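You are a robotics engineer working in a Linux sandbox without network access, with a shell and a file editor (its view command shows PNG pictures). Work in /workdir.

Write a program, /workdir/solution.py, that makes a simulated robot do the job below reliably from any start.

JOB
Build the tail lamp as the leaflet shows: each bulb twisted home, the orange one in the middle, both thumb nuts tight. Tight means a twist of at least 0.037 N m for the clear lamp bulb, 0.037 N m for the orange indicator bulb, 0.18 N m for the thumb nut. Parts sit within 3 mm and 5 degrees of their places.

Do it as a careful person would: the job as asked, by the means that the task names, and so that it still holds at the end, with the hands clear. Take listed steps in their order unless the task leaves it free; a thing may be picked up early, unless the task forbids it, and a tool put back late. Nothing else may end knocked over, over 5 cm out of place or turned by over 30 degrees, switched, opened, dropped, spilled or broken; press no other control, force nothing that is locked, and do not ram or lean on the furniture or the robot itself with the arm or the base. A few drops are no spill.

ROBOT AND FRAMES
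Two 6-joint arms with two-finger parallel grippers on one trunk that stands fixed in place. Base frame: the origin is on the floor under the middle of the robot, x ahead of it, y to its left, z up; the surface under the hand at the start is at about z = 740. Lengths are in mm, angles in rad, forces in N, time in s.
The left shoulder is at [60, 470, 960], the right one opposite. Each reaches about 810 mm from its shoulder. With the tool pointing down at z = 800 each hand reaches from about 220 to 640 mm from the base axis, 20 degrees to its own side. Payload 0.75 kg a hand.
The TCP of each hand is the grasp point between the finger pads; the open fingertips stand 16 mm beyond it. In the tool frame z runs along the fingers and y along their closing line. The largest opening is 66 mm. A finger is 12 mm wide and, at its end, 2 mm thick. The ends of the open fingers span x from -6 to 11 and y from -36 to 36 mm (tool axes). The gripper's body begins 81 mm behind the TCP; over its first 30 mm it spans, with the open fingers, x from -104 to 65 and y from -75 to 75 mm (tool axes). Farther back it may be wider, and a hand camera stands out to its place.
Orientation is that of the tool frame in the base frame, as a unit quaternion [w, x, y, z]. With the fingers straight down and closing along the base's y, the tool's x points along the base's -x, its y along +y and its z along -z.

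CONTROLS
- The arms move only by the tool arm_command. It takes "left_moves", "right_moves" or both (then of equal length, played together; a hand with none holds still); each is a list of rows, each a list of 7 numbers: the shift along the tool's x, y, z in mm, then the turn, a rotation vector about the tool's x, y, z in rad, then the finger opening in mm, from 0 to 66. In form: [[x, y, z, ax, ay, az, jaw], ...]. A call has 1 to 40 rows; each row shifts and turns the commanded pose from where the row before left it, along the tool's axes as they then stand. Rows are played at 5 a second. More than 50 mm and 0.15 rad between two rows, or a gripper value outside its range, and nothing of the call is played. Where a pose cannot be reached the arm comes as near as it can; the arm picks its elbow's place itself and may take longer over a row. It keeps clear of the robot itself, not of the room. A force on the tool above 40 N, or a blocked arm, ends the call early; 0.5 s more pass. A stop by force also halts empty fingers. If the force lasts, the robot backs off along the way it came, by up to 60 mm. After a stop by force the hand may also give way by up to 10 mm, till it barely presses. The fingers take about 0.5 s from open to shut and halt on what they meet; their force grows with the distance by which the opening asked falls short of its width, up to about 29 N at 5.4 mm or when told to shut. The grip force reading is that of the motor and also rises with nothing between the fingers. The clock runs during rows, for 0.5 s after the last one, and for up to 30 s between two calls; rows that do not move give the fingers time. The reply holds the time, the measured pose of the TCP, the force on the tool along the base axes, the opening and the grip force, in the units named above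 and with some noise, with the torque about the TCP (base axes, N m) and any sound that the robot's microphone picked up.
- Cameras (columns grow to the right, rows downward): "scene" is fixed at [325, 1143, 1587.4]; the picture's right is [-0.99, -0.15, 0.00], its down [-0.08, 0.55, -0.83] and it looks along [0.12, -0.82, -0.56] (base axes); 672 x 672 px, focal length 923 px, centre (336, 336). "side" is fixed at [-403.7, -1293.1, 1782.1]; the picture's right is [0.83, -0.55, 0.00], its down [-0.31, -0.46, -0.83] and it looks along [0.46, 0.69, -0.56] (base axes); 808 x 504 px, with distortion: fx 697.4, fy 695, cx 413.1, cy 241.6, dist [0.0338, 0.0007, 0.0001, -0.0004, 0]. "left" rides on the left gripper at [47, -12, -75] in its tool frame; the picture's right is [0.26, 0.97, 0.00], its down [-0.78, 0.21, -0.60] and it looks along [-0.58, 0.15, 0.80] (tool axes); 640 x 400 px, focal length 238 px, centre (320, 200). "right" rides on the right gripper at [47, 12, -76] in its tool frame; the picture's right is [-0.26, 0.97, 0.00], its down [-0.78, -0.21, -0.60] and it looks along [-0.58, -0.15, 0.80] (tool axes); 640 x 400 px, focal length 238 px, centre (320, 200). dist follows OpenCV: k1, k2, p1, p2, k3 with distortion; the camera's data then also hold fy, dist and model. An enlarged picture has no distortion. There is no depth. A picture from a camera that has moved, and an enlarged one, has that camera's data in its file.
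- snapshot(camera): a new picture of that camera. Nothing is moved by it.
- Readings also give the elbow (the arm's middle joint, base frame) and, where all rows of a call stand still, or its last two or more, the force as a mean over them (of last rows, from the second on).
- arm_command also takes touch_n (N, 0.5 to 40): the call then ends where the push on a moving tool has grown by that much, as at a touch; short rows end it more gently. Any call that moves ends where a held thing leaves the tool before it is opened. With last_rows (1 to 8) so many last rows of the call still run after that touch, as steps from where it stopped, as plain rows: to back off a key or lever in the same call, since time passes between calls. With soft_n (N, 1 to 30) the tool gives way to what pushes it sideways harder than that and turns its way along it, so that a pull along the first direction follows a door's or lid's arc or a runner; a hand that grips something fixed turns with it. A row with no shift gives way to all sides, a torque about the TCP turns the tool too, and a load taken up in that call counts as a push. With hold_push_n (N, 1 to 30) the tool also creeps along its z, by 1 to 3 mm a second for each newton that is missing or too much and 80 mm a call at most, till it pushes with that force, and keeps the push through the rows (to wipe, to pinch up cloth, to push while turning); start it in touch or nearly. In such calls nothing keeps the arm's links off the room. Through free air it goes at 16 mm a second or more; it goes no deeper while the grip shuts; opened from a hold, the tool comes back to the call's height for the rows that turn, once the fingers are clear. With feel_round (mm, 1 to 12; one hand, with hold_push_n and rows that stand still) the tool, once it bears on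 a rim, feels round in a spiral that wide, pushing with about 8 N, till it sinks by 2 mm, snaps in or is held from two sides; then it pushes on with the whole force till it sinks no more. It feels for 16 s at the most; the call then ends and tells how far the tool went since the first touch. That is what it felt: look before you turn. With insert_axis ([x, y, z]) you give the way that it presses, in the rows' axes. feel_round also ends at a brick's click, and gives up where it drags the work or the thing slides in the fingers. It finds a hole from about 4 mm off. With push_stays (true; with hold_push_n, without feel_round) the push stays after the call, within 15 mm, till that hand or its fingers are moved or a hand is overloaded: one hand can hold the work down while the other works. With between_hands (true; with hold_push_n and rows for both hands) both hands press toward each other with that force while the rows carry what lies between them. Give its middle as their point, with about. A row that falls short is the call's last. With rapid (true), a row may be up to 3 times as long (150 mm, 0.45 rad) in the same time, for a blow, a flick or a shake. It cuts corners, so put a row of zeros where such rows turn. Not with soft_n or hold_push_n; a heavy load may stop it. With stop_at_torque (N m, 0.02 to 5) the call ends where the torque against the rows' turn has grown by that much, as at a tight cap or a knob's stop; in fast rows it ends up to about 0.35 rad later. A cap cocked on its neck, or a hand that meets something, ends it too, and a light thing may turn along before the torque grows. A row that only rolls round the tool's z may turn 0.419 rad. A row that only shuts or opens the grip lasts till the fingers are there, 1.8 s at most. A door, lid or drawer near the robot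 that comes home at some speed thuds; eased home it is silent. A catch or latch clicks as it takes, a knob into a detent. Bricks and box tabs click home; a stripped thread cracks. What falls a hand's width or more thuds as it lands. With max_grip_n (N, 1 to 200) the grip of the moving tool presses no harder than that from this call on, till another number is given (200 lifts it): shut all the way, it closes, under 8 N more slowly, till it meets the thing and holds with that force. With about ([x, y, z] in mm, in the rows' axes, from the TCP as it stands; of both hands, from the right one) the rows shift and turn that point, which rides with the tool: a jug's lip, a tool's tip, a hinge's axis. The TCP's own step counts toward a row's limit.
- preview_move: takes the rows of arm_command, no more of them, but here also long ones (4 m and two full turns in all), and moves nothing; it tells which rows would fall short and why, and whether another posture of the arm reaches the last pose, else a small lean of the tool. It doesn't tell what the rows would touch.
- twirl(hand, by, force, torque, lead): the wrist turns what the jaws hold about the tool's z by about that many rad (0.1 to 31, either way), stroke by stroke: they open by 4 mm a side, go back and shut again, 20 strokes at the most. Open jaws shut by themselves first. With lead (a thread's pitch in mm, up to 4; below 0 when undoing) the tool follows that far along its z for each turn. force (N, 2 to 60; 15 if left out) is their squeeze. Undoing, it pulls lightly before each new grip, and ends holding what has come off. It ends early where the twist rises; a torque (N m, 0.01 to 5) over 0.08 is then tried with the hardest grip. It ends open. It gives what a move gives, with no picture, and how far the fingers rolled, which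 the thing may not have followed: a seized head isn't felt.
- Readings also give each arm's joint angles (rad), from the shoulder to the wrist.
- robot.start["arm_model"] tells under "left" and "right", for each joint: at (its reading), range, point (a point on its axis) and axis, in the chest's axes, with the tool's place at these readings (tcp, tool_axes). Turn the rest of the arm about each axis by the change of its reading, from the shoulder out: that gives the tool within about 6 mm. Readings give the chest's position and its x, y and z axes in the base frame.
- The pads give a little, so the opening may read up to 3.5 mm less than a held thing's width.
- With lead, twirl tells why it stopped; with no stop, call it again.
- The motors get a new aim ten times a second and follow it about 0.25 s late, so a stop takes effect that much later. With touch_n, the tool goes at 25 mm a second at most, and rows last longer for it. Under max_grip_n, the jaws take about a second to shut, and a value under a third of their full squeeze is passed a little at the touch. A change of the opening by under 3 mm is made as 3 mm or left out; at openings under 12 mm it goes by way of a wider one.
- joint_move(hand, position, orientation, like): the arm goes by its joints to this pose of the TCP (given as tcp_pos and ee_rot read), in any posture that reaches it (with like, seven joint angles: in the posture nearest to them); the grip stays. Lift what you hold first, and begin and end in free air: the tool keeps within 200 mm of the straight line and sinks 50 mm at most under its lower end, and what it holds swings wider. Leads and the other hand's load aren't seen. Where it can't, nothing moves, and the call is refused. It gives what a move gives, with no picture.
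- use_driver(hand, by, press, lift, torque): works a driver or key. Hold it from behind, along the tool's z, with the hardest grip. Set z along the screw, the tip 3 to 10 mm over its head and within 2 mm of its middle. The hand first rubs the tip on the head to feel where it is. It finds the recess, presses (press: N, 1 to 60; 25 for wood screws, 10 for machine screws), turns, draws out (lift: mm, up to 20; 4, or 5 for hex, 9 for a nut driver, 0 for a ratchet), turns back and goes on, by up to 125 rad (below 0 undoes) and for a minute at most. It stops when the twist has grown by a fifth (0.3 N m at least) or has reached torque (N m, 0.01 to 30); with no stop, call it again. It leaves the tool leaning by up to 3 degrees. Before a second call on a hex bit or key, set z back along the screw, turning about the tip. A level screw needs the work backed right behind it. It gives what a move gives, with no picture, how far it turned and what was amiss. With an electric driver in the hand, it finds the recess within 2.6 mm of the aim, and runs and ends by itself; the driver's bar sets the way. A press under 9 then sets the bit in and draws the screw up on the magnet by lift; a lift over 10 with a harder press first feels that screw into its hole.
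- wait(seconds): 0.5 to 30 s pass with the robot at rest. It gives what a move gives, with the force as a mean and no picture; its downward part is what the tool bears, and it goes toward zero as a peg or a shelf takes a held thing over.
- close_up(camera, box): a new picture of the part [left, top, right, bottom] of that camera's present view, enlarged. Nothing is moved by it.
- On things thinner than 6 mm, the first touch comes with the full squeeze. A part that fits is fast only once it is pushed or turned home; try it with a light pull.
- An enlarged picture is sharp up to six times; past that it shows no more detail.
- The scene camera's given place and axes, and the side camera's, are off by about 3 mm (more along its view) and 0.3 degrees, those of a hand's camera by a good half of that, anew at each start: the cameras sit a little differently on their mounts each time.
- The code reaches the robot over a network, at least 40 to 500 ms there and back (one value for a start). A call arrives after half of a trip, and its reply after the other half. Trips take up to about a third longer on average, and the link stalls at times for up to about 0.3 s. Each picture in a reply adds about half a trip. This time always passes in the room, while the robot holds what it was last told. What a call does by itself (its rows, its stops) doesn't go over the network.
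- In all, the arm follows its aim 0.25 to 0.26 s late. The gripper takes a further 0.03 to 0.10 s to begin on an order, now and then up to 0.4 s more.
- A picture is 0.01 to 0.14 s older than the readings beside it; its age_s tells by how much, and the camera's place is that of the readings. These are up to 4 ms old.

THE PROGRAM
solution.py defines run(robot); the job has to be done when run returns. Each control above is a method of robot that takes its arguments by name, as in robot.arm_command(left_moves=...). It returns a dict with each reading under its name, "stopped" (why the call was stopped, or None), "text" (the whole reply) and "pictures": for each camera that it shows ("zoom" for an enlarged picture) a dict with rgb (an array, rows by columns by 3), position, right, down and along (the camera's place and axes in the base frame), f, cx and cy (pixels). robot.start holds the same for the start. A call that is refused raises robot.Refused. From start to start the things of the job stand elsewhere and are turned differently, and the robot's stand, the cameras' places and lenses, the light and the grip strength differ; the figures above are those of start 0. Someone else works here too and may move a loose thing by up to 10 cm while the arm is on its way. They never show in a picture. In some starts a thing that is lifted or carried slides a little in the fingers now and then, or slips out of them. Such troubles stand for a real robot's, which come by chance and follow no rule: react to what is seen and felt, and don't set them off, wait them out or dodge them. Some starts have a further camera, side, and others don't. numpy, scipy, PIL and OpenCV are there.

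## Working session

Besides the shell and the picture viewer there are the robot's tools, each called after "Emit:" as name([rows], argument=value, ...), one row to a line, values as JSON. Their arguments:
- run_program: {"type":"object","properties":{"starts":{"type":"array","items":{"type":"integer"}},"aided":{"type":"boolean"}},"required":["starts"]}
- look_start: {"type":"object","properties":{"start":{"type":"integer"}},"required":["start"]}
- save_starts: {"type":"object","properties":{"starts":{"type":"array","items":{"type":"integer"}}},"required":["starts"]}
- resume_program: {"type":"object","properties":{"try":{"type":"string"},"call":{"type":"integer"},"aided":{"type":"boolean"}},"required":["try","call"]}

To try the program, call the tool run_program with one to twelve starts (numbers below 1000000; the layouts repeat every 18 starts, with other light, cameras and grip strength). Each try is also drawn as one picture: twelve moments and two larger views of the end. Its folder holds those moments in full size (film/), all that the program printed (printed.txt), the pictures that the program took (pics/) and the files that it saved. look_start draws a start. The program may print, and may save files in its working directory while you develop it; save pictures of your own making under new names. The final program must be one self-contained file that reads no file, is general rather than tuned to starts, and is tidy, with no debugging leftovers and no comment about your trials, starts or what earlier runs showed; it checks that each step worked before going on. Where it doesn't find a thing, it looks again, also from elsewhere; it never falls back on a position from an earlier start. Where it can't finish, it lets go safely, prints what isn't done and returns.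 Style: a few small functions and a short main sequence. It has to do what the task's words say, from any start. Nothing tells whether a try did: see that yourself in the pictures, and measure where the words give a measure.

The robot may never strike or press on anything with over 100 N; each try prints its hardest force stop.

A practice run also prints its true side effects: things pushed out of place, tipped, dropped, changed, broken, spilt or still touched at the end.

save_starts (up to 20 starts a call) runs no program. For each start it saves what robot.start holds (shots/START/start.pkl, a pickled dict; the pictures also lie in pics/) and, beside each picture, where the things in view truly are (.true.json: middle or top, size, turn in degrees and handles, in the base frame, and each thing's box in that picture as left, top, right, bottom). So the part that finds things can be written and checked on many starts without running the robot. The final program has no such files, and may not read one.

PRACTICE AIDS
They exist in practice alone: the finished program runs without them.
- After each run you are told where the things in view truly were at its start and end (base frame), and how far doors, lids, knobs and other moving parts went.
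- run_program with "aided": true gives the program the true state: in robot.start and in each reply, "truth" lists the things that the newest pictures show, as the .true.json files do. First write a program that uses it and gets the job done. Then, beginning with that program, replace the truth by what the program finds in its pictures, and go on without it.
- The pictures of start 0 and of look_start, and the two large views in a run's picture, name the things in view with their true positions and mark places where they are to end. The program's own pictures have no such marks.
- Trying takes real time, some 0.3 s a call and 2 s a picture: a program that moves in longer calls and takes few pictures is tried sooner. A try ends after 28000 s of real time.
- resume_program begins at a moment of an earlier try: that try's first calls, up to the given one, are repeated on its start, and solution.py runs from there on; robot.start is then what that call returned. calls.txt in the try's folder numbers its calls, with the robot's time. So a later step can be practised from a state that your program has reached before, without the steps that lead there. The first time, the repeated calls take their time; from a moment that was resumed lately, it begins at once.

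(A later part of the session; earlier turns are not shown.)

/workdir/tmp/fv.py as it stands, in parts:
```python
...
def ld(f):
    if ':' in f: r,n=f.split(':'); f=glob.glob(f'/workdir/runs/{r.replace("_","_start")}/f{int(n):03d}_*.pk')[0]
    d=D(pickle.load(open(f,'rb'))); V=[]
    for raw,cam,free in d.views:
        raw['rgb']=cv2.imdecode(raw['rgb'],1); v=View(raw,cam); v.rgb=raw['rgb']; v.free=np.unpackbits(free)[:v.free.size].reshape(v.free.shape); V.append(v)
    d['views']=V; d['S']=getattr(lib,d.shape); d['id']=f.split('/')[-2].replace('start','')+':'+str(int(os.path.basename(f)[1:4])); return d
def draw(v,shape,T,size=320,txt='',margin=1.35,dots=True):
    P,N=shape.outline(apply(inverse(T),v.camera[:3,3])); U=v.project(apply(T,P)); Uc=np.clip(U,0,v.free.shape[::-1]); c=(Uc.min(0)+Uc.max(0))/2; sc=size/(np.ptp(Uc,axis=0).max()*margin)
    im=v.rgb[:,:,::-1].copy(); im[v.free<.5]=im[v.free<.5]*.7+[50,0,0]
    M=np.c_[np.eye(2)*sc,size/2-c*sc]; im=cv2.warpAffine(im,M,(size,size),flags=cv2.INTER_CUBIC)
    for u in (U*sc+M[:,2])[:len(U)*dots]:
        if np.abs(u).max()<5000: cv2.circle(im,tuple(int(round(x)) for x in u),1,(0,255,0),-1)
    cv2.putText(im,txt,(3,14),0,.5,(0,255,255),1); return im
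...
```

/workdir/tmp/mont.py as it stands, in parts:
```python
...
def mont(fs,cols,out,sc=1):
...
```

Emit:
run_program(starts=[734978,301508,875223,423118,814676,872997,769338,625445], aided=true)

```text
start 734978: the program ran to its end; ended at 2276 s after 1170 calls; force stops 0; side effects: none; picture: runs/045_start734978/film.png
truly, at the start (base frame, mm): lamp housing middle [400.0, 108.0, 763.0], turned -90.0 degrees; red lens middle [557.0, 322.0, 762.0], turned 85.0 degrees; orange lens middle [283.0, 342.0, 762.0], turned -113.0 degrees; clear lens middle [466.0, 426.0, 762.0], turned -12.0 degrees; lamp bezel middle [546.0, 70.0, 744.0], turned -95.0 degrees; clear lamp bulb middle [409.0, -345.0, 751.0], turned -176.0 degrees; orange indicator bulb middle [314.0, -364.0, 751.0], turned -139.0 degrees; clear lamp bulb middle [521.0, -235.0, 751.0], turned 39.0 degrees; thumb nut middle [287.0, 144.0, 748.0], turned -137.0 degrees; thumb nut middle [277.0, -239.0, 748.0], turned 60.0 degrees; bulb block middle [400.0, -190.0, 748.0], turned -90.0 degrees
truly, at the end (base frame, mm): 
1095 mount, orange lens: the orange lens is not seen where it should be
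1301 mount, nut: the nut slipped out of the fingers
1502 mount, nut: the nut is nowhere to be seen
1686 mount, nut: the nut is nowhere to be seen
1878 mount, nut: the nut is nowhere to be seen
2064 mount, nut: the nut is nowhere to be seen
2269 mount, nut: the nut is nowhere to be seen
2276 Not done: mount the nut
2276 Not done: tighten the nut
2276 Not done: mount the nut
2276 Not done: tighten the nut

start 301508: the program ran to its end; ended at 2871 s after 1386 calls; force stops 0; side effects: none; picture: runs/045_start301508/film.png
truly, at the start (base frame, mm): lamp housing middle [404.0, 37.0, 763.0], turned -87.0 degrees; red lens middle [273.0, 81.0, 762.0], turned -25.0 degrees; orange lens middle [299.0, 367.0, 762.0], turned -176.0 degrees; clear lens middle [523.0, 311.0, 762.0], turned -145.0 degrees; lamp bezel middle [535.0, 64.0, 744.0], turned 100.0 degrees; clear lamp bulb middle [253.0, -165.0, 751.0], turned -151.0 degrees; orange indicator bulb middle [557.0, -161.0, 751.0], turned -5.0 degrees; clear lamp bulb middle [326.0, -200.0, 751.0], turned 58.0 degrees; thumb nut middle [281.0, -27.0, 748.0], turned 121.0 degrees; thumb nut middle [471.0, -177.0, 748.0], turned -129.0 degrees; bulb block middle [400.0, -240.0, 748.0], turned -90.0 degrees
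truly, at the end (base frame, mm): lamp housing middle [408.0, 38.0, 763.0], turned -89.0 degrees; red lens middle [407.0, 98.0, 778.0], turned 1.0 degrees; orange lens middle [409.0, 30.0, 778.0], turned -89.0 degrees; clear lens middle [411.0, -38.0, 778.0], turned 91.0 degrees; lamp bezel middle [409.0, 31.0, 767.0], turned 91.0 degrees; clear lamp bulb middle [407.0, 98.0, 770.0], turned 157.0 degrees; orange indicator bulb middle [409.0, 30.0, 770.0], turned -153.0 degrees; clear lamp bulb middle [410.0, -38.0, 770.0], turned 34.0 degrees; thumb nut middle [405.0, 165.0, 779.0], turned 53.0 degrees; thumb nut middle [302.0, -223.0, 753.0], turned 97.0 degrees; bulb block middle [400.0, -240.0, 748.0], turned -90.0 degrees
1297 mount, bezel: the bezel slipped out of the fingers
1810 mount, nut: the nut does not go on to its stud
1875 mount, nut: the nut slipped out of the fingers
2163 mount, nut: the nut is nowhere to be seen
2387 mount, nut: the nut is nowhere to be seen
2611 mount, nut: the nut is nowhere to be seen
2863 mount, nut: the nut is nowhere to be seen
2870 Not done: mount the nut
2870 Not done: tighten the nut

start 875223: the program ran to its end; ended at 2383 s after 1196 calls; force stops 0; side effects: none; picture: runs/045_start875223/film.png
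truly, at the start (base frame, mm): lamp housing middle [407.0, 106.0, 763.0], turned -95.0 degrees; red lens middle [573.0, 291.0, 762.0], turned -19.0 degrees; orange lens middle [270.0, 300.0, 762.0], turned 0.0 degrees; clear lens middle [521.0, 428.0, 762.0], turned 133.0 degrees; lamp bezel middle [563.0, 7.0, 744.0], turned -99.0 degrees; clear lamp bulb middle [288.0, 103.0, 751.0], turned 87.0 degrees; orange indicator bulb middle [445.0, -284.0, 751.0], turned 40.0 degrees; clear lamp bulb middle [274.0, -92.0, 751.0], turned -171.0 degrees; thumb nut middle [390.0, -422.0, 748.0], turned -142.0 degrees; thumb nut middle [524.0, -208.0, 748.0], turned 148.0 degrees; bulb block middle [384.0, -211.0, 748.0], turned -68.0 degrees
truly, at the end (base frame, mm): lamp housing middle [407.0, 110.0, 763.0], turned -97.0 degrees; red lens middle [413.0, 169.0, 778.0], turned -97.0 degrees; orange lens middle [405.0, 102.0, 778.0], turned 83.0 degrees; clear lens middle [397.0, 35.0, 778.0], turned -7.0 degrees; lamp bezel middle [457.0, 84.0, 773.0], turned -97.0 degrees; clear lamp bulb middle [414.0, 169.0, 770.0], turned 79.0 degrees; orange indicator bulb middle [406.0, 102.0, 770.0], turned -172.0 degrees; clear lamp bulb middle [398.0, 34.0, 770.0], turned 41.0 degrees; thumb nut middle [390.0, -422.0, 748.0], turned -142.0 degrees; thumb nut middle [524.0, -208.0, 748.0], turned 148.0 degrees
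1290 mount, bezel: the bezel slipped out of the fingers
1495 mount, bezel: the bezel is nowhere to be seen
1695 mount, bezel: the bezel is nowhere to be seen
1966 mount, bezel: the bezel is nowhere to be seen
2203 mount, bezel: the bezel is nowhere to be seen
2373 mount, bezel: the bezel is nowhere to be seen
2383 Not done: mount the bezel
2383 Not done: mount the nut
2383 Not done: tighten the nut
2383 Not done: mount the nut
2383 Not done: tighten the nut

start 423118: the program ran to its end; ended at 2815 s after 1370 calls; force stops 0; side effects: none; picture: runs/045_start423118/film.png
truly, at the start (base frame, mm): lamp housing middle [409.0, 12.0, 763.0], turned -96.0 degrees; red lens middle [354.0, 449.0, 762.0], turned -112.0 degrees; orange lens middle [272.0, 101.0, 762.0], turned 84.0 degrees; clear lens middle [399.0, 303.0, 762.0], turned 180.0 degrees; lamp bezel middle [549.0, 190.0, 744.0], turned 91.0 degrees; clear lamp bulb middle [552.0, -198.0, 751.0], turned -138.0 degrees; orange indicator bulb middle [494.0, -142.0, 751.0], turned -125.0 degrees; clear lamp bulb middle [308.0, -406.0, 751.0], turned 108.0 degrees; thumb nut middle [282.0, -41.0, 748.0], turned 138.0 degrees; thumb nut middle [551.0, -39.0, 748.0], turned -149.0 degrees; bulb block middle [400.0, -290.0, 748.0], turned -90.0 degrees
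truly, at the end (base frame, mm): lamp housing middle [407.0, 4.0, 763.0], turned -94.0 degrees; red lens middle [412.0, 63.0, 778.0], turned -94.0 degrees; orange lens middle [407.0, -5.0, 778.0], turned 176.0 degrees; clear lens middle [402.0, -73.0, 778.0], turned -4.0 degrees; lamp bezel middle [407.0, -5.0, 766.0], turned 86.0 degrees; clear lamp bulb middle [411.0, 63.0, 770.0], turned -53.0 degrees; orange indicator bulb middle [407.0, -5.0, 770.0], turned 170.0 degrees; clear lamp bulb middle [402.0, -73.0, 770.0], turned 144.0 degrees; thumb nut middle [397.0, -140.0, 779.0], turned 126.0 degrees; thumb nut middle [416.0, 130.0, 779.0], turned 134.0 degrees; bulb block middle [400.0, -290.0, 748.0], turned -90.0 degrees
472 mount, clear bulb: the clear bulb does not go into its socket
823 mount, orange bulb: the orange bulb does not go into its socket
1116 mount, clear bulb: the clear bulb does not go into its socket
1384 mount, red lens: stopped in row 7 (left hand): the held thing left the tool; the commanded pose is now the measured one
1388 mount, red lens: the red lens slipped out of the fingers
1593 mount, red lens: the red lens is not seen where it should be
1909 mount, nut: the nut slipped out of the fingers

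start 814676: the program ran to its end; ended at 1029 s after 390 calls; force stops 0; side effects: none; picture: runs/045_start814676/film.png
truly, at the start (base frame, mm): lamp housing middle [429.0, 125.0, 763.0], turned -90.0 degrees; red lens middle [499.0, 376.0, 762.0], turned 7.0 degrees; orange lens middle [413.0, 375.0, 762.0], turned -180.0 degrees; clear lens middle [642.0, 273.0, 762.0], turned -165.0 degrees; lamp bezel middle [622.0, 56.0, 744.0], turned -86.0 degrees; clear lamp bulb middle [321.0, 113.0, 751.0], turned -87.0 degrees; orange indicator bulb middle [330.0, -256.0, 751.0], turned -61.0 degrees; clear lamp bulb middle [527.0, 223.0, 751.0], turned 89.0 degrees; thumb nut middle [302.0, -163.0, 748.0], turned -85.0 degrees; thumb nut middle [528.0, 45.0, 748.0], turned 17.0 degrees; bulb block middle [450.0, -140.0, 748.0], turned -90.0 degrees
truly, at the end (base frame, mm): lamp housing middle [429.0, 125.0, 763.0], turned -90.0 degrees; red lens middle [499.0, 376.0, 762.0], turned 7.0 degrees; orange lens middle [413.0, 375.0, 762.0], turned -180.0 degrees; clear lens middle [642.0, 273.0, 762.0], turned -165.0 degrees; lamp bezel middle [622.0, 56.0, 744.0], turned -86.0 degrees; clear lamp bulb middle [429.0, 184.0, 770.0], turned 123.0 degrees; orange indicator bulb middle [429.0, 116.0, 770.0], turned 158.0 degrees; clear lamp bulb middle [527.0, 223.0, 751.0], turned 89.0 degrees; thumb nut middle [302.0, -163.0, 748.0], turned -85.0 degrees; thumb nut middle [528.0, 45.0, 748.0], turned 17.0 degrees
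875 mount, clear bulb: no hand can get at the clear bulb
902 mount, clear bulb: no hand can get at the clear bulb
929 mount, clear bulb: no hand can get at the clear bulb
955 mount, clear bulb: no hand can get at the clear bulb
983 mount, clear bulb: no hand can get at the clear bulb
1014 mount, clear bulb: no hand can get at the clear bulb
1028 Not done: mount the clear bulb
1028 Not done: tighten the clear bulb
1028 Not done: mount the red lens
1028 Not done: mount the orange lens
1028 Not done: mount the clear lens
1028 Not done: mount the bezel
1028 Not done: mount the nut
1028 Not done: tighten the nut
1028 Not done: mount the nut
1028 Not done: tighten the nut

start 872997: the program ran to its end; ended at 3076 s after 1403 calls; force stops 0; side effects: none; picture: runs/045_start872997/film.png
truly, at the start (base frame, mm): lamp housing middle [359.0, 22.0, 763.0], turned 72.0 degrees; red lens middle [314.0, 295.0, 762.0], turned -73.0 degrees; orange lens middle [380.0, 393.0, 762.0], turned 80.0 degrees; clear lens middle [523.0, 265.0, 762.0], turned 24.0 degrees; lamp bezel middle [526.0, 10.0, 744.0], turned -89.0 degrees; clear lamp bulb middle [334.0, -243.0, 751.0], turned -19.0 degrees; orange indicator bulb middle [460.0, -351.0, 751.0], turned -30.0 degrees; clear lamp bulb middle [258.0, -398.0, 751.0], turned 174.0 degrees; thumb nut middle [263.0, -303.0, 748.0], turned 49.0 degrees; thumb nut middle [588.0, -307.0, 748.0], turned 93.0 degrees; bulb block middle [440.0, -257.0, 748.0], turned -95.0 degrees; leaflet middle [702.0, -12.0, 873.0], turned -91.0 degrees
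truly, at the end (base frame, mm): lamp housing middle [327.0, 38.0, 763.0], turned 79.0 degrees; red lens middle [316.0, -21.0, 778.0], turned -11.0 degrees; orange lens middle [329.0, 46.0, 778.0], turned -101.0 degrees; clear lens middle [342.0, 113.0, 778.0], turned 169.0 degrees; lamp bezel middle [329.0, 46.0, 766.0], turned -101.0 degrees; clear lamp bulb middle [342.0, 113.0, 770.0], turned 149.0 degrees; orange indicator bulb middle [329.0, 46.0, 770.0], turned 68.0 degrees; clear lamp bulb middle [316.0, -20.0, 770.0], turned 106.0 degrees; thumb nut middle [303.0, -86.0, 779.0], turned -9.0 degrees; thumb nut middle [355.0, 179.0, 779.0], turned -140.0 degrees; bulb block middle [437.0, -255.0, 748.0], turned -96.0 degrees
1215 mount, red lens: the red lens is not seen where it should be
1320 mount, orange lens: the orange lens is not seen where it should be
1420 mount, orange lens: the orange lens does not sit in its place
1577 mount, clear lens: the clear lens slipped out of the fingers
1643 mount, clear lens: the left hand stays 4 mm off its aim
1695 mount, clear lens: the clear lens is not seen where it should be
2393 mount, nut: the nut does not go on to its stud
2461 mount, nut: the housing is not seen where it should be
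2545 mount, nut: the housing is not seen where it should be

start 769338: the program ran to its end; ended at 3221 s after 1972 calls; force stops 0; side effects: none; picture: runs/045_start769338/film.png
truly, at the start (base frame, mm): lamp housing middle [505.0, 3.0, 763.0], turned -87.0 degrees; red lens middle [448.0, 238.0, 762.0], turned -97.0 degrees; orange lens middle [442.0, 394.0, 762.0], turned -88.0 degrees; clear lens middle [382.0, 74.0, 762.0], turned 47.0 degrees; lamp bezel middle [665.0, -129.0, 744.0], turned -92.0 degrees; clear lamp bulb middle [393.0, -409.0, 751.0], turned 45.0 degrees; orange indicator bulb middle [639.0, -369.0, 751.0], turned 174.0 degrees; clear lamp bulb middle [418.0, -257.0, 751.0], turned -84.0 degrees; thumb nut middle [362.0, -151.0, 748.0], turned -166.0 degrees; thumb nut middle [377.0, -499.0, 748.0], turned 7.0 degrees; bulb block middle [500.0, -340.0, 748.0], turned -90.0 degrees
truly, at the end (base frame, mm): lamp housing middle [484.0, -14.0, 763.0], turned -86.0 degrees; red lens middle [480.0, 45.0, 778.0], turned 94.0 degrees; orange lens middle [484.0, -22.0, 778.0], turned 94.0 degrees; clear lens middle [489.0, -90.0, 778.0], turned 94.0 degrees; lamp bezel middle [485.0, -23.0, 766.0], turned -86.0 degrees; clear lamp bulb middle [489.0, -90.0, 770.0], turned 101.0 degrees; orange indicator bulb middle [484.0, -22.0, 770.0], turned 66.0 degrees; clear lamp bulb middle [480.0, 46.0, 770.0], turned 145.0 degrees; thumb nut middle [475.0, 113.0, 779.0], turned -49.0 degrees; thumb nut middle [493.0, -157.0, 779.0], turned -161.0 degrees; bulb block middle [500.0, -340.0, 748.0], turned -90.0 degrees
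2576 tighten, nut: the nut turns without getting tight
3042 tighten, nut: the nut turns without getting tight

start 625445: the program ran to its end; ended at 2315 s after 1348 calls; force stops 0; side effects: none; picture: runs/045_start625445/film.png
truly, at the start (base frame, mm): lamp housing middle [344.0, 152.0, 763.0], turned 76.0 degrees; red lens middle [508.0, 383.0, 762.0], turned 19.0 degrees; orange lens middle [263.0, 496.0, 762.0], turned 0.0 degrees; clear lens middle [355.0, 481.0, 762.0], turned -108.0 degrees; lamp bezel middle [534.0, -21.0, 744.0], turned 89.0 degrees; clear lamp bulb middle [240.0, -142.0, 751.0], turned 78.0 degrees; orange indicator bulb middle [447.0, -107.0, 751.0], turned -27.0 degrees; clear lamp bulb middle [219.0, -233.0, 751.0], turned 145.0 degrees; thumb nut middle [367.0, -54.0, 748.0], turned -22.0 degrees; thumb nut middle [228.0, 23.0, 748.0], turned 31.0 degrees; bulb block middle [350.0, -190.0, 748.0], turned -90.0 degrees
truly, at the end (base frame, mm): lamp housing middle [343.0, 146.0, 763.0], turned 79.0 degrees; red lens middle [332.0, 88.0, 778.0], turned -11.0 degrees; orange lens middle [345.0, 155.0, 778.0], turned -101.0 degrees; clear lens middle [358.0, 221.0, 778.0], turned 169.0 degrees; lamp bezel middle [345.0, 154.0, 766.0], turned -101.0 degrees; clear lamp bulb middle [358.0, 221.0, 770.0], turned -77.0 degrees; orange indicator bulb middle [345.0, 154.0, 770.0], turned 129.0 degrees; clear lamp bulb middle [332.0, 88.0, 770.0], turned -26.0 degrees; thumb nut middle [319.0, 22.0, 779.0], turned 86.0 degrees; thumb nut middle [370.0, 287.0, 779.0], turned -133.0 degrees
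855 mount, clear bulb: the clear bulb does not go into its socket
```

```bash
cd /workdir; for s in 734978 301508 875223 423118 872997; do echo "#### $s"; grep -v glide runs/045_start$s/log.txt | grep -B6 "slipped" | cut -c1-190; done
```

```text
#### 734978
  1282   plan left q [-1.   0.8  1.6 -0.1  0.9  0. ] lean 9.0 None
  1288   pick nut q0.79 n69 at [282.9 151.  739.9] d [-0.4  0.2 -0.1  0.   0.  -0.2] true [287. 144. 748.] y-137 t0 #86
  1296     settle left 2x [-0.3  0.7  0.7  0.2 -0.1 -0.1] Fz 1.9
  1297   grip left 26.4 22.3
  1299   refit_load nut q0.89 n51 at [282.6 149.9 766.6] d [ 0.3 -0.4 -1.7 -2.3  0.   0.2] true [287. 143. 776.] y-137 t0 #87
  1301   ~~ stopped in row 4 (left hand): the held thing left the tool; the commanded pose is now the measured one 
  1301 !! mount, nut: the nut slipped out of the fingers
#### 301508
  1267   plan left q [-0.8  1.2  0.7  0.3  1.1 -1. ] lean 18.0 None
  1274   pick bezel q0.91 n345 at [536.6  54.5 739.8] d [-0.1  0.4  0.2  0.  -0.  -0.1] true [535.  64. 744.] y100 t0 #77
  1292     settle left 10x [-0.3 -0.9 -0.4 -0.1  0.1 -0.1] Fz 0.8
  1293   grip left 8.2 33.4
  1295   refit_load bezel q0.89 n214 at [534.   57.6 762. ] d [-0.3 -0.6  0.2 -0.1 -0.   0. ] true [533.  67. 767.] y100 t1 #78
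  1297   ~~ stopped in row 4 (left hand): the held thing left the tool; the commanded pose is now the measured one 
  1297 !! mount, bezel: the bezel slipped out of the fingers
--
  1855   plan right q [ 1.   0.9  1.4 -0.   0.8 -1.4] lean 0.0 None
  1858   pick nut q0.74 n65 at [ 330.5 -108.2  739.9] d [-0.1 -0.4 -0.   0.   0.  -0.5] true [ 332. -101.  748.] y158 t0 #116
  1867     settle right 3x [-0.4 -0.2  1.  -0.2 -0.1  0. ] Fz -3.1
  1869   grip right 27.0 19.0
  1871   refit_load nut q0.79 n46 at [ 328.5 -110.1  767.1] d [-0.4  1.2  0.2  4.  -0.5 -0.1] true [ 331. -102.  775.] y158 t0 #117
  1875   ~~ stopped in row 10 (right hand): the held thing left the tool; the commanded pose is now the measured one 
  1875 !! mount, nut: the nut slipped out of the fingers
#### 875223
  1265   plan left q [-0.8  1.3  0.7  0.5  0.7 -1. ] lean 36.0 None
  1273   pick bezel q0.91 n316 at [565.    9.9 739.5] d [-0.2 -0.  -0.3  0.   0.1 -0.2] true [563.   7. 744.] y-99 t0 #78
  1282     settle left 4x [ 0.8  0.5  0.7  0.1 -0.1  0.2] Fz -0.8
  1284   grip left 8.3 33.6
  1286   refit_load bezel q0.77 n193 at [563.1  12.9 760.1] d [ 0.2  0.3  0.1 -0.   0.2 -0. ] true [561.  10. 765.] y-99 t1 #79
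  1290   ~~ stopped in row 13 (left hand): the held thing left the tool; the commanded pose is now the measured one 
  1290 !! mount, bezel: the bezel slipped out of the fingers
#### 423118
  1370   pick red lens q0.78 n311 at [353.1 452.3 739.3] d [ 0.1  0.4 -0.2  0.1 -0.1 -0.1] true [354. 449. 762.] y-112 t0 #78
  1377     settle left 1x [-0.1  1.2 -0.4  0.1  0.1 -0. ] Fz 2.9
  1378   grip left 55.5 18.4
  1380   refit_load red lens q0.81 n256 at [353.5 450.9 770.6] d [ 0.4 -0.4  0.9  0.1 -0.5  0.1] true [354. 448. 793.] y-112 t0 #79
  1384   ~~ stopped in row 7 (left hand): the held thing left the tool; the commanded pose is now the measured one 
  1384 !! mount, red lens: stopped in row 7 (left hand): the held thing left the tool; the commanded pose is now the measured one
  1388 !! mount, red lens: the red lens slipped out of the fingers
--
  1890   cand NUTS [553.8 -34.7] 0.90/0.93 0.00/0.01 0.00/0.00 #110
  1890   plan right q [ 0.8  1.2  0.9 -0.6  0.5  1. ] lean 36.0 None
  1896   pick nut q0.91 n78 at [553.1 -34.8 739.8] d [-0.8  0.1 -0.1 -0.   0.   0.5] true [551. -39. 748.] y-149 t0 #111
  1904     settle right 2x [-0.8 -0.1 -1.4  0.1  0.3  0.4] Fz 0.1
  1906   grip right 27.2 18.6
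  1909   ~~ stopped in row 8 (right hand): the held thing left the tool; the commanded pose is now the measured one 
  1909 !! mount, nut: the nut slipped out of the fingers
#### 872997
  1559   cand LENSES [524.2 266.3] 0.49/0.78 0.02/0.20 0.01/0.10 #88
  1559   plan left q [-0.4  1.   1.1  0.1  1.   0.7] lean 0.0 None
  1565   pick clear lens q0.87 n347 at [524.4 266.2 739.6] d [ 0.2  0.1 -0.2  0.  -0.1  0.1] true [523. 265. 762.] y24 t0 #89
  1572     settle left 2x [ 0.   0.   0.2 -0.4  0.   0.1] Fz 1.5
  1574   grip left 55.6 20.8
  1577   ~~ stopped in row 7 (left hand): the held thing left the tool; the commanded pose is now the measured one 
  1577 !! mount, clear lens: the clear lens slipped out of the fingers
```

```bash
cd /workdir; ls runs/045_start734978/film runs/045_start734978/pics | head -30; ls runs/045_start734978/pics | wc -l; cat tmp/mont.py tmp/fv.py tmp/st.py tmp/rv.py
```

```text
runs/045_start734978/film:
00_0s.png
01_59s.png
02_119s.png
03_200s.png
04_323s.png
05_504s.png
06_817s.png
07_1010s.png
08_1246s.png
09_1535s.png
10_1895s.png
11_2276s.png

runs/045_start734978/pics:
000_left.json
000_left.png
000_right.json
000_right.png
000_scene.json
000_scene.png
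000_side.json
000_side.png
005_zoom.json
005_zoom.png
008_left.json
008_left.png
011_left.json
011_left.png
014_left.json
792
import cv2,numpy as np,sys
def mont(fs,cols,out,sc=1):
    ims=[cv2.imread(f) if isinstance(f,str) else f for f in fs]
    ims=[cv2.resize(i,None,fx=sc,fy=sc,interpolation=cv2.INTER_AREA) for i in ims]
    ims=[cv2.cvtColor(i,cv2.COLOR_GRAY2BGR) if i.ndim==2 else i for i in ims]
    h=max(i.shape[0] for i in ims);w=max(i.shape[1] for i in ims)
    rows=(len(ims)+cols-1)//cols
    M=np.zeros((rows*h,cols*w,3),np.uint8)
    for k,i in enumerate(ims): M[k//cols*h:k//cols*h+i.shape[0],k%cols*w:k%cols*w+i.shape[1]]=i
    cv2.imwrite(out,M)
if __name__=='__main__':
    mont(sys.argv[4:],int(sys.argv[2]),sys.argv[1],float(sys.argv[3]))
"""fv.py cols crop run:num ...  -> tmp/a.png"""
import sys,pickle,glob,os; sys.path[:0]=['/workdir/dev','/workdir/tmp']
import lib; from lib import *; from mont import mont
np.set_printoptions(precision=1,suppress=True,linewidth=200)
def dv(A,B): return untwist(inverse(A)@B)*[1,1,1,57.3,57.3,57.3]
class D(dict): __getattr__=dict.get
def ld(f):
    if ':' in f: r,n=f.split(':'); f=glob.glob(f'/workdir/runs/{r.replace("_","_start")}/f{int(n):03d}_*.pk')[0]
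    d=D(pickle.load(open(f,'rb'))); V=[]
    for raw,cam,free in d.views:
        raw['rgb']=cv2.imdecode(raw['rgb'],1); v=View(raw,cam); v.rgb=raw['rgb']; v.free=np.unpackbits(free)[:v.free.size].reshape(v.free.shape); V.append(v)
    d['views']=V; d['S']=getattr(lib,d.shape); d['id']=f.split('/')[-2].replace('start','')+':'+str(int(os.path.basename(f)[1:4])); return d
def draw(v,shape,T,size=320,txt='',margin=1.35,dots=True):
    P,N=shape.outline(apply(inverse(T),v.camera[:3,3])); U=v.project(apply(T,P)); Uc=np.clip(U,0,v.free.shape[::-1]); c=(Uc.min(0)+Uc.max(0))/2; sc=size/(np.ptp(Uc,axis=0).max()*margin)
    im=v.rgb[:,:,::-1].copy(); im[v.free<.5]=im[v.free<.5]*.7+[50,0,0]
    M=np.c_[np.eye(2)*sc,size/2-c*sc]; im=cv2.warpAffine(im,M,(size,size),flags=cv2.INTER_CUBIC)
    for u in (U*sc+M[:,2])[:len(U)*dots]:
        if np.abs(u).max()<5000: cv2.circle(im,tuple(int(round(x)) for x in u),1,(0,255,0),-1)
    cv2.putText(im,txt,(3,14),0,.5,(0,255,255),1); return im
def files(pat): return sorted(glob.glob('/workdir/runs/'+pat+'.pk'))
if __name__=='__main__':
    mont([draw(v,d.S,d.pose,int(sys.argv[2]),f'{d.id} q{d.q:.2f}') for d in map(ld,sys.argv[3:]) for v in d.views],int(sys.argv[1]),'/workdir/tmp/a.png')
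import sys; sys.path.insert(0,'/workdir/tmp'); from fv import *
class R: pass
def state(run,k):
    d=pickle.load(open(f'/workdir/runs/{run.replace("_","_start")}/step{k}.pkl','rb')); r=R(); r.start=pickle.load(open('/workdir/shots/0/start.pkl','rb')); b=Bench(r); b.__dict__.update(d['b'])
    for a,x in zip(b.arms,d['arms']): a.__dict__.update(x)
    for p,x in zip(b.parts,d['parts']): p.pose,p.seated=x[:2]
    if d['lamp']: b.housing.kind=LAMPS
    return b
def lean(T): return np.degrees(np.arccos(-T[...,2,2]-1e-9))
import sys,json; sys.path.insert(0,'/workdir/tmp'); from fv import *
def run_views(run,lo,hi,zoom=False):
    d=pickle.load(open(f'/workdir/runs/{run}/step1.pkl','rb')); arms={}
    for x in d['arms']: a=Arm.__new__(Arm); a.__dict__.update(x); arms[a.side]=a
    V=[]
    for f in sorted(glob.glob(f'/workdir/runs/{run}/pics/*.json')):
        n,side=os.path.basename(f)[:-5].split('_')[:2]
        if side in arms and lo<=int(n)<=hi:
            p=json.load(open(f)); p['rgb']=cv2.imread(f[:-4]+'png')[:,:,::-1]; a=arms[side]; a.reading=stated_camera(p)@inverse(a.mount)
            v=View(p,a.tcp@a.eye); v.rgb=p['rgb']; v.n=int(n)
            for s in(-1,1): v.hide(apply(a.tcp,finger(66,s)),4)
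            V.append(v)
    return V
```

View /workdir/runs/045_start734978/film.png

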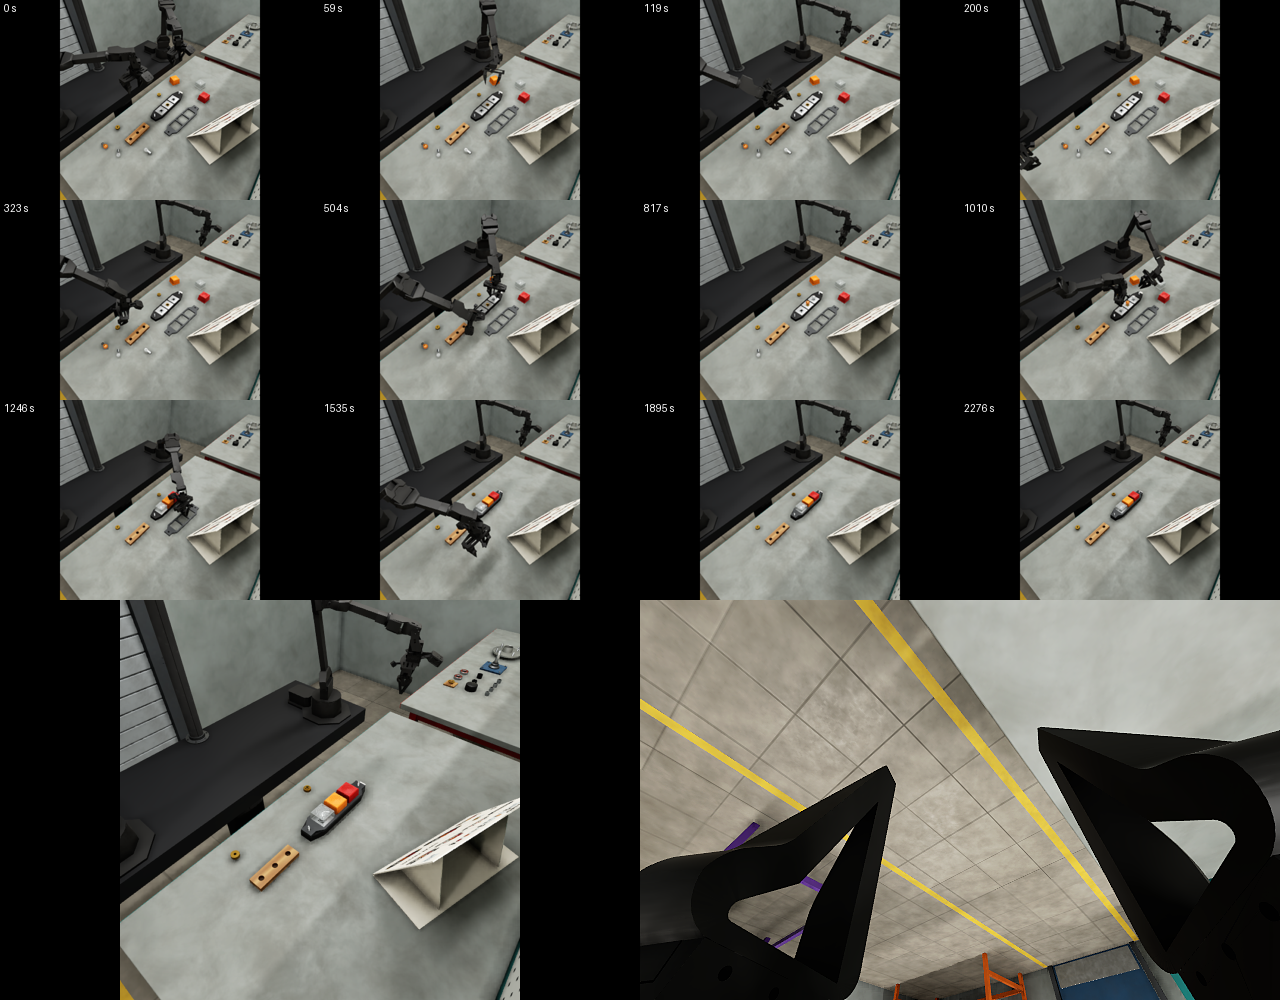

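```bash
cd /workdir; grep -v glide runs/045_start734978/log.txt | grep -A12 "nut slipped" | cut -c1-190;  grep -v glide runs/045_start301508/log.txt | grep -A8 "nut slipped" | cut -c1-190; grep -v glide runs/045_start423118/log.txt | grep -A6 "nut slipped" | cut -c1-190
```

```text
  1301 !! mount, nut: the nut slipped out of the fingers
  1310   cand LAMPS [393.4 112.1] 0.62/0.78 0.31/0.60 0.29/0.57 #88
  1313   cand NUTS [379.4 134.6] 0.03/0.10 0.02/0.09 0.00/0.02 #89
  1334   cand NUTS [247.9 131.1] 0.40/0.43 0.06/0.26 0.04/0.20 #90
  1344   cand NUTS [181.7 249. ] 0.09/0.29 0.09/0.31 0.04/0.17 #91
  1498   cand NUTS [247.6 131.7] 0.46/0.51 0.02/0.11 0.01/0.07 #92
  1502   cand NUTS [730.9  49.2] 0.34/0.51 0.32/0.55 0.15/0.43 #93
  1502 !! mount, nut: the nut is nowhere to be seen
  1505   cand LAMPS [393.1 112.3] 0.53/0.72 0.26/0.57 0.24/0.52 #94
  1661   cand NUTS [247.3 131. ] 0.41/0.47 0.03/0.18 0.03/0.15 #95
  1666   cand NUTS [703.2  35. ] 0.35/0.60 0.32/0.54 0.12/0.32 #96
  1668   cand NUTS [748.7 163.6] 0.20/0.43 0.12/0.35 0.11/0.35 #97
  1680   cand NUTS [ 245.8 -606.5] 0.08/0.25 0.07/0.22 0.04/0.14 #98
  1875 !! mount, nut: the nut slipped out of the fingers
  1892   cand LAMPS [409.5  23.4] 0.43/0.62 0.27/0.52 0.23/0.47 #118
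  1910   track q0.59 n42 d [ 0.8 -0.3 -0.1 -0.   0.1 -0.2] true [408.  38. 763.] y-89 t0 #119
  1925   cand LAMPS [409.5  23.1] 0.43/0.61 0.26/0.52 0.23/0.46 #120
  1925   sits False nut q0.18 n31 at [ 410.4 -112.2  781.9] d [ 0.3 -0.   0.1  1.1 -0.1  0. ] true [ 302. -223.  753.] y97 t90 #121
  1967   cand NUTS [ 293.5 -228.7] 0.17/0.38 0.04/0.20 0.01/0.10 #122
  2123   cand NUTS [ 293.9 -229.2] 0.18/0.42 0.02/0.12 0.01/0.07 #123
  2132   cand NUTS [187.7 693.2] 0.12/0.29 0.11/0.31 0.07/0.20 #124
  2140   cand NUTS [723.6 119.9] 0.17/0.40 0.14/0.35 0.12/0.39 #125
  1909 !! mount, nut: the nut slipped out of the fingers
  1927   cand LAMPS [409.5   3.3] 0.51/0.80 0.32/0.65 0.32/0.68 #112
  1942   cand NUTS [552.9 -37.1] 0.64/0.66 0.00/0.02 0.00/0.01 #113
  1942   plan left q [-0.8  1.4  0.5  0.   0.6 -0.2] lean 36.0 None
  1960   pick nut q0.90 n78 at [552.8 -35.6 739.8] d [-1.1  1.1 -0.1 -0.   0.  -0. ] true [550. -40. 748.] y-149 t0 #114
  1978     settle left 10x [-0.8 -0.1 -0.6 -0.3  0.3  0.2] Fz 0.0
  1980   grip left 26.0 19.8
```

```bash
cd /workdir && python3 - <<'E'
import sys; sys.path.insert(0,'tmp')
from fv import *
ims=[]
for i in ['045_734978:90','045_734978:92','045_734978:95','045_734978:86','045_301508:122','045_301508:123','045_423118:113','045_423118:114']:
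    d=ld(i); ims.append(draw(d.views[0],d.S,d.pose,300,f'{d.id} q{d.q:.2f}',2.0,False))
mont(ims,4,'tmp/a.png')
E
```

```text
(no output)
```

View /workdir/tmp/a.png

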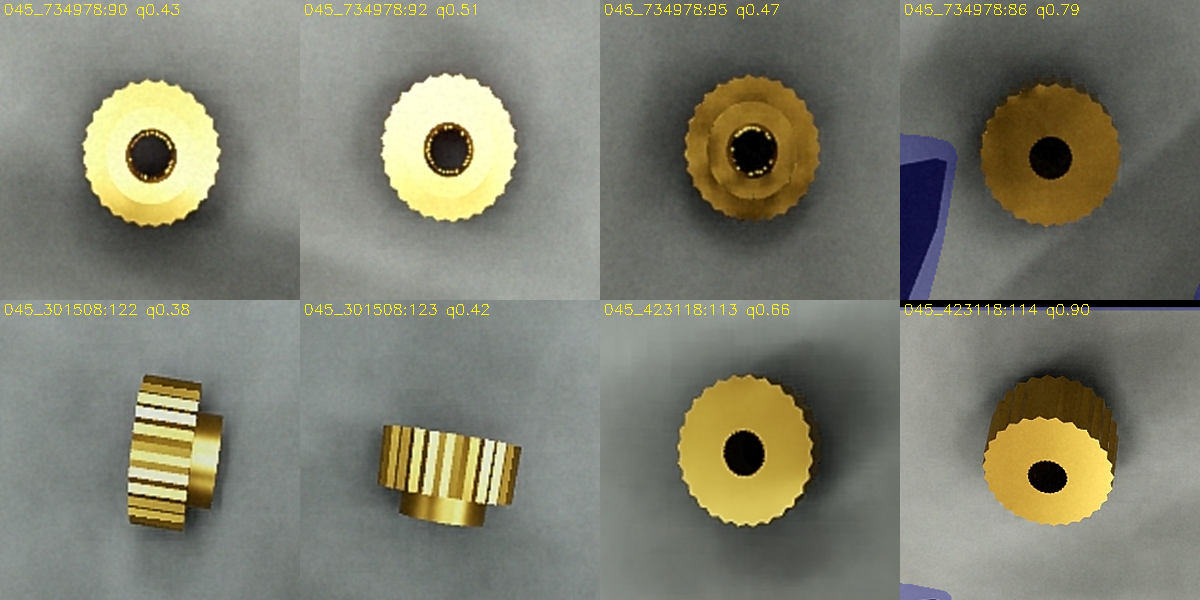

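```bash
cd /workdir; for s in 734978 423118 872997; do echo "#### $s"; grep -v glide runs/045_start$s/log.txt | grep -B3 -A3 "is not seen\|does not sit\|off its aim" | cut -c1-170; done
```

```text
#### 734978
  1088   cand LENSES [275.4 348.4] 0.42/0.77 0.03/0.19 0.02/0.14 #63
  1088   plan left q [-0.5  0.4  2.2 -0.1  0.6 -0.1] lean 9.0 None
  1095   pick orange lens q0.12 n46 at [275.4 350.6 739.7] d [-0.9  2.  -0.   0.1 -0.  -2.6] true [248. 301. 762.] y-115 t0 #64
  1095 !! mount, orange lens: the orange lens is not seen where it should be
  1100   cand HOUSINGS [394.6 109.7] 0.77/0.92 0.35/0.62 0.33/0.62 #65
  1105   cand LENSES [241.6 306.4] 0.23/0.86 0.02/0.16 0.00/0.03 #66
  1105   plan left q [-0.7  0.4  2.2 -0.1  0.6 -0.2] lean 9.0 None
#### 423118
  1587   cand LENSES [396.8 418.9] 0.57/0.88 0.03/0.18 0.03/0.20 #82
  1587   plan left q [ 0.   0.7  1.8 -0.4  0.9 -0.8] lean 18.0 None
  1593   pick red lens q0.03 n11 at [396.7 420.  739.4] d [ 0.8  0.8  0.  -0.   0.   1.3] true [482. 438. 762.] y-123 t0 #83
  1593 !! mount, red lens: the red lens is not seen where it should be
  1607   cand HOUSINGS [411.7   2.9] 0.63/0.98 0.31/0.69 0.30/0.57 #84
  1612   cand LENSES [481.6 441.9] 0.23/0.81 0.04/0.25 0.04/0.25 #85
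  1612   plan left q [-0.1  0.7  1.7  0.2  0.7  1.8] lean 9.0 None
#### 872997
  1210     settle left 2x [-0.2  0.6 -0.4  0.1  0.   0.3] Fz 0.4
  1212   grip left 55.6 21.1
  1215   refit_load red lens q0.34 n109 at [315.3 299.7 765.9] d [-2.   0.8 -3.7 -1.   5.7 -0.5] true [317. 289. 774.] y-73 t13 #62
  1215 !! mount, red lens: the red lens is not seen where it should be
  1230   lower [  0.9  -0.1 -14.4  -0.1   0.1  -0.2] Fz 32.5 q [-0.8  0.6  1.9  0.3  0.9  0.6]
  1239   cand HOUSINGS [366.8  35.5] 0.81/0.97 0.33/0.56 0.32/0.61 #63
  1245   cand LENSES [299.5 268.6] 0.53/0.91 0.04/0.24 0.03/0.22 #64
--
  1314   cand LENSES [381. 394.] 0.51/0.81 0.02/0.14 0.01/0.05 #71
  1314   plan left q [-0.3  0.6  1.8  0.   0.8 -0. ] lean 9.0 None
  1320   pick orange lens q0.07 n27 at [380.3 394.3 739.7] d [-0.8  0.2 -0.   0.   0.   5.7] true [388. 341. 762.] y81 t0 #72
  1320 !! mount, orange lens: the orange lens is not seen where it should be
  1332   cand HOUSINGS [366.6  35.9] 0.73/0.93 0.38/0.65 0.29/0.54 #73
  1337   cand LENSES [388.5 343.1] 0.43/0.76 0.03/0.19 0.01/0.11 #74
  1337   plan left q [-0.4  0.6  1.9  0.1  0.7 -1.8] lean 0.0 None
--
  1404   shove 10x [-0.1  0.1] [-2.8 -2.  -0.6 -0. ] Fz -0.2
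  1420   track q0.96 n154 d [-0.2  0.1 -0.1 -0.   0.  -0.1] true [363.  27. 763.] y71 t0 #78
  1420   sits False orange lens q0.60 n470 at [365.2  39.4 761.4] d [ 0.1 -0.5  0.8  1.3 -1.6  0.4] true [366.  35. 784.] y-109 t8 #79
  1420 !! mount, orange lens: the orange lens does not sit in its place
  1427   cand HOUSINGS [366.4  36. ] 0.54/0.77 0.32/0.57 0.19/0.40 #80
  1438   track q0.96 n163 d [-0.3 -0.3  0.  -0.  -0.  -0.1] true [363.  27. 763.] y71 t0 #81
  1438   sits False orange lens q0.59 n455 at [365.5  39.3 762. ] d [ 0.3 -0.7  1.3  1.1 -1.4  0.5] true [366.  35. 784.] y-109 t8 #82
--
  1622   refit_load clear lens q0.71 n236 at [389.5 104.3 815.2] d [ 0.4  1.3 -0.5 -0.1 -0.4  0.8] true [388. 104. 839.] y-109 t1 #94
  1632     settle left 1x [-0.5  0.2 -0.1  0.1 -0.1 -0.4] Fz 2.9
  1643     settle left 7x [-1.6  1.5 -3.9  0.2  0.5  0.1] Fz 22.7
  1643 !! mount, clear lens: the left hand stays 4 mm off its aim
  1661   lower [-2.7  3.2 -6.2  0.4  0.3  0.1] Fz 35.3 q [-0.9  0.7  1.8  0.1  0.7  0.2]
  1670   cand HOUSINGS [365.1  36.3] 0.59/0.80 0.36/0.59 0.23/0.42 #95
  1676   cand LENSES [301.8 174. ] 0.39/0.84 0.10/0.32 0.07/0.43 #96
--
  1690     settle left 2x [-0.  -0.3  1.1  0.  -0.1 -0.4] Fz 1.4
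  1692   grip left 55.6 21.4
  1695   refit_load clear lens q0.31 n98 at [304.8 172.9 768.8] d [ 2.9 -1.  -1.1 -0.6 -7.6  0.2] true [296. 167. 778.] y-61 t5 #98
  1695 !! mount, clear lens: the clear lens is not seen where it should be
  1714   lower [ -1.    2.6 -14.1   0.6   0.3   0.4] Fz 18.7 q [-0.9  0.7  1.8  0.1  0.7  1.2]
  1722   cand HOUSINGS [365.2  36.5] 0.61/0.82 0.34/0.60 0.23/0.43 #99
  1728   cand LENSES [299.6 183.3] 0.45/0.81 0.10/0.32 0.07/0.45 #100
--
  2455   refit_load nut q0.90 n52 at [296.1 105.1 798.7] d [ 0.3  0.7 -1.2  1.5  2.8 -0.1] true [295. 104. 808.] y141 t5 #141
  2458   refit_load nut q0.89 n51 at [298.  109.9 790.3] d [-0.2  0.8  0.2  0.   1.2  0. ] true [297. 109. 800.] y131 t3 #142
  2461   start_nut housing q0.15 n9 at [297.3 105.2 740. ] d [-0.4  1.3 -0.  -0.   0.  -0. ] true [297. -43. 782.] y87 t8 #143
  2461 !! mount, nut: the housing is not seen where it should be
  2480   lower [ -1.5   3.4 -26.    0.4   0.6   0. ] Fz 14.9 q [-0.9  0.9  1.4  0.   0.8 -0. ]
  2500   cand LAMPS [329.4  17.4] 0.50/0.68 0.30/0.59 0.27/0.52 #144
  2521   plan left q [-0.8  0.8  1.4  0.   1.   0.4] lean 12.0 None
--
  2537   refit_load nut q0.89 n53 at [355.8 150.6 801. ] d [ 0.8  0.7  0.1  2.1 -7.1  0.2] true [356. 149. 810.] y172 t6 #146
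  2542   refit_load nut q0.92 n56 at [359.  153.3 804.8] d [-1.1  0.9 -0.6 -0.7  3.5 -0.1] true [358. 152. 814.] y92 t6 #147
  2545   start_nut housing q0.29 n17 at [363.4 149.9 740. ] d [ 0.7  0.8 -0.   0.   0.   0. ] true [321.   9. 779.] y79 t7 #148
  2545 !! mount, nut: the housing is not seen where it should be
  2577   lower [ 0.1 -0.4 -0.7 -0.3  0.1  0. ] Fz -0.3 q [-0.8  0.8  1.7  0.2  0.7 -1.9]
  2589   cand LAMPS [327.4  47.6] 0.37/0.75 0.24/0.61 0.23/0.52 #149
  2595   cand NUTS [371.2 210.5] 0.91/0.93 0.09/0.29 0.05/0.24 #150
```

```bash
cd /workdir && python3 - <<'E'
import cv2,sys,glob
sys.path.insert(0,'tmp')
from mont import mont
a=cv2.imread('runs/045_start875223/film.png')[600:1000,120:520]
b=cv2.imread('runs/045_start814676/film.png')[600:1000,120:520]
mont([cv2.resize(x[100:350,50:350],None,fx=2,fy=2,interpolation=cv2.INTER_CUBIC) for x in (a,b)],2,'tmp/a.png')
E
```

```text
(no output)
```

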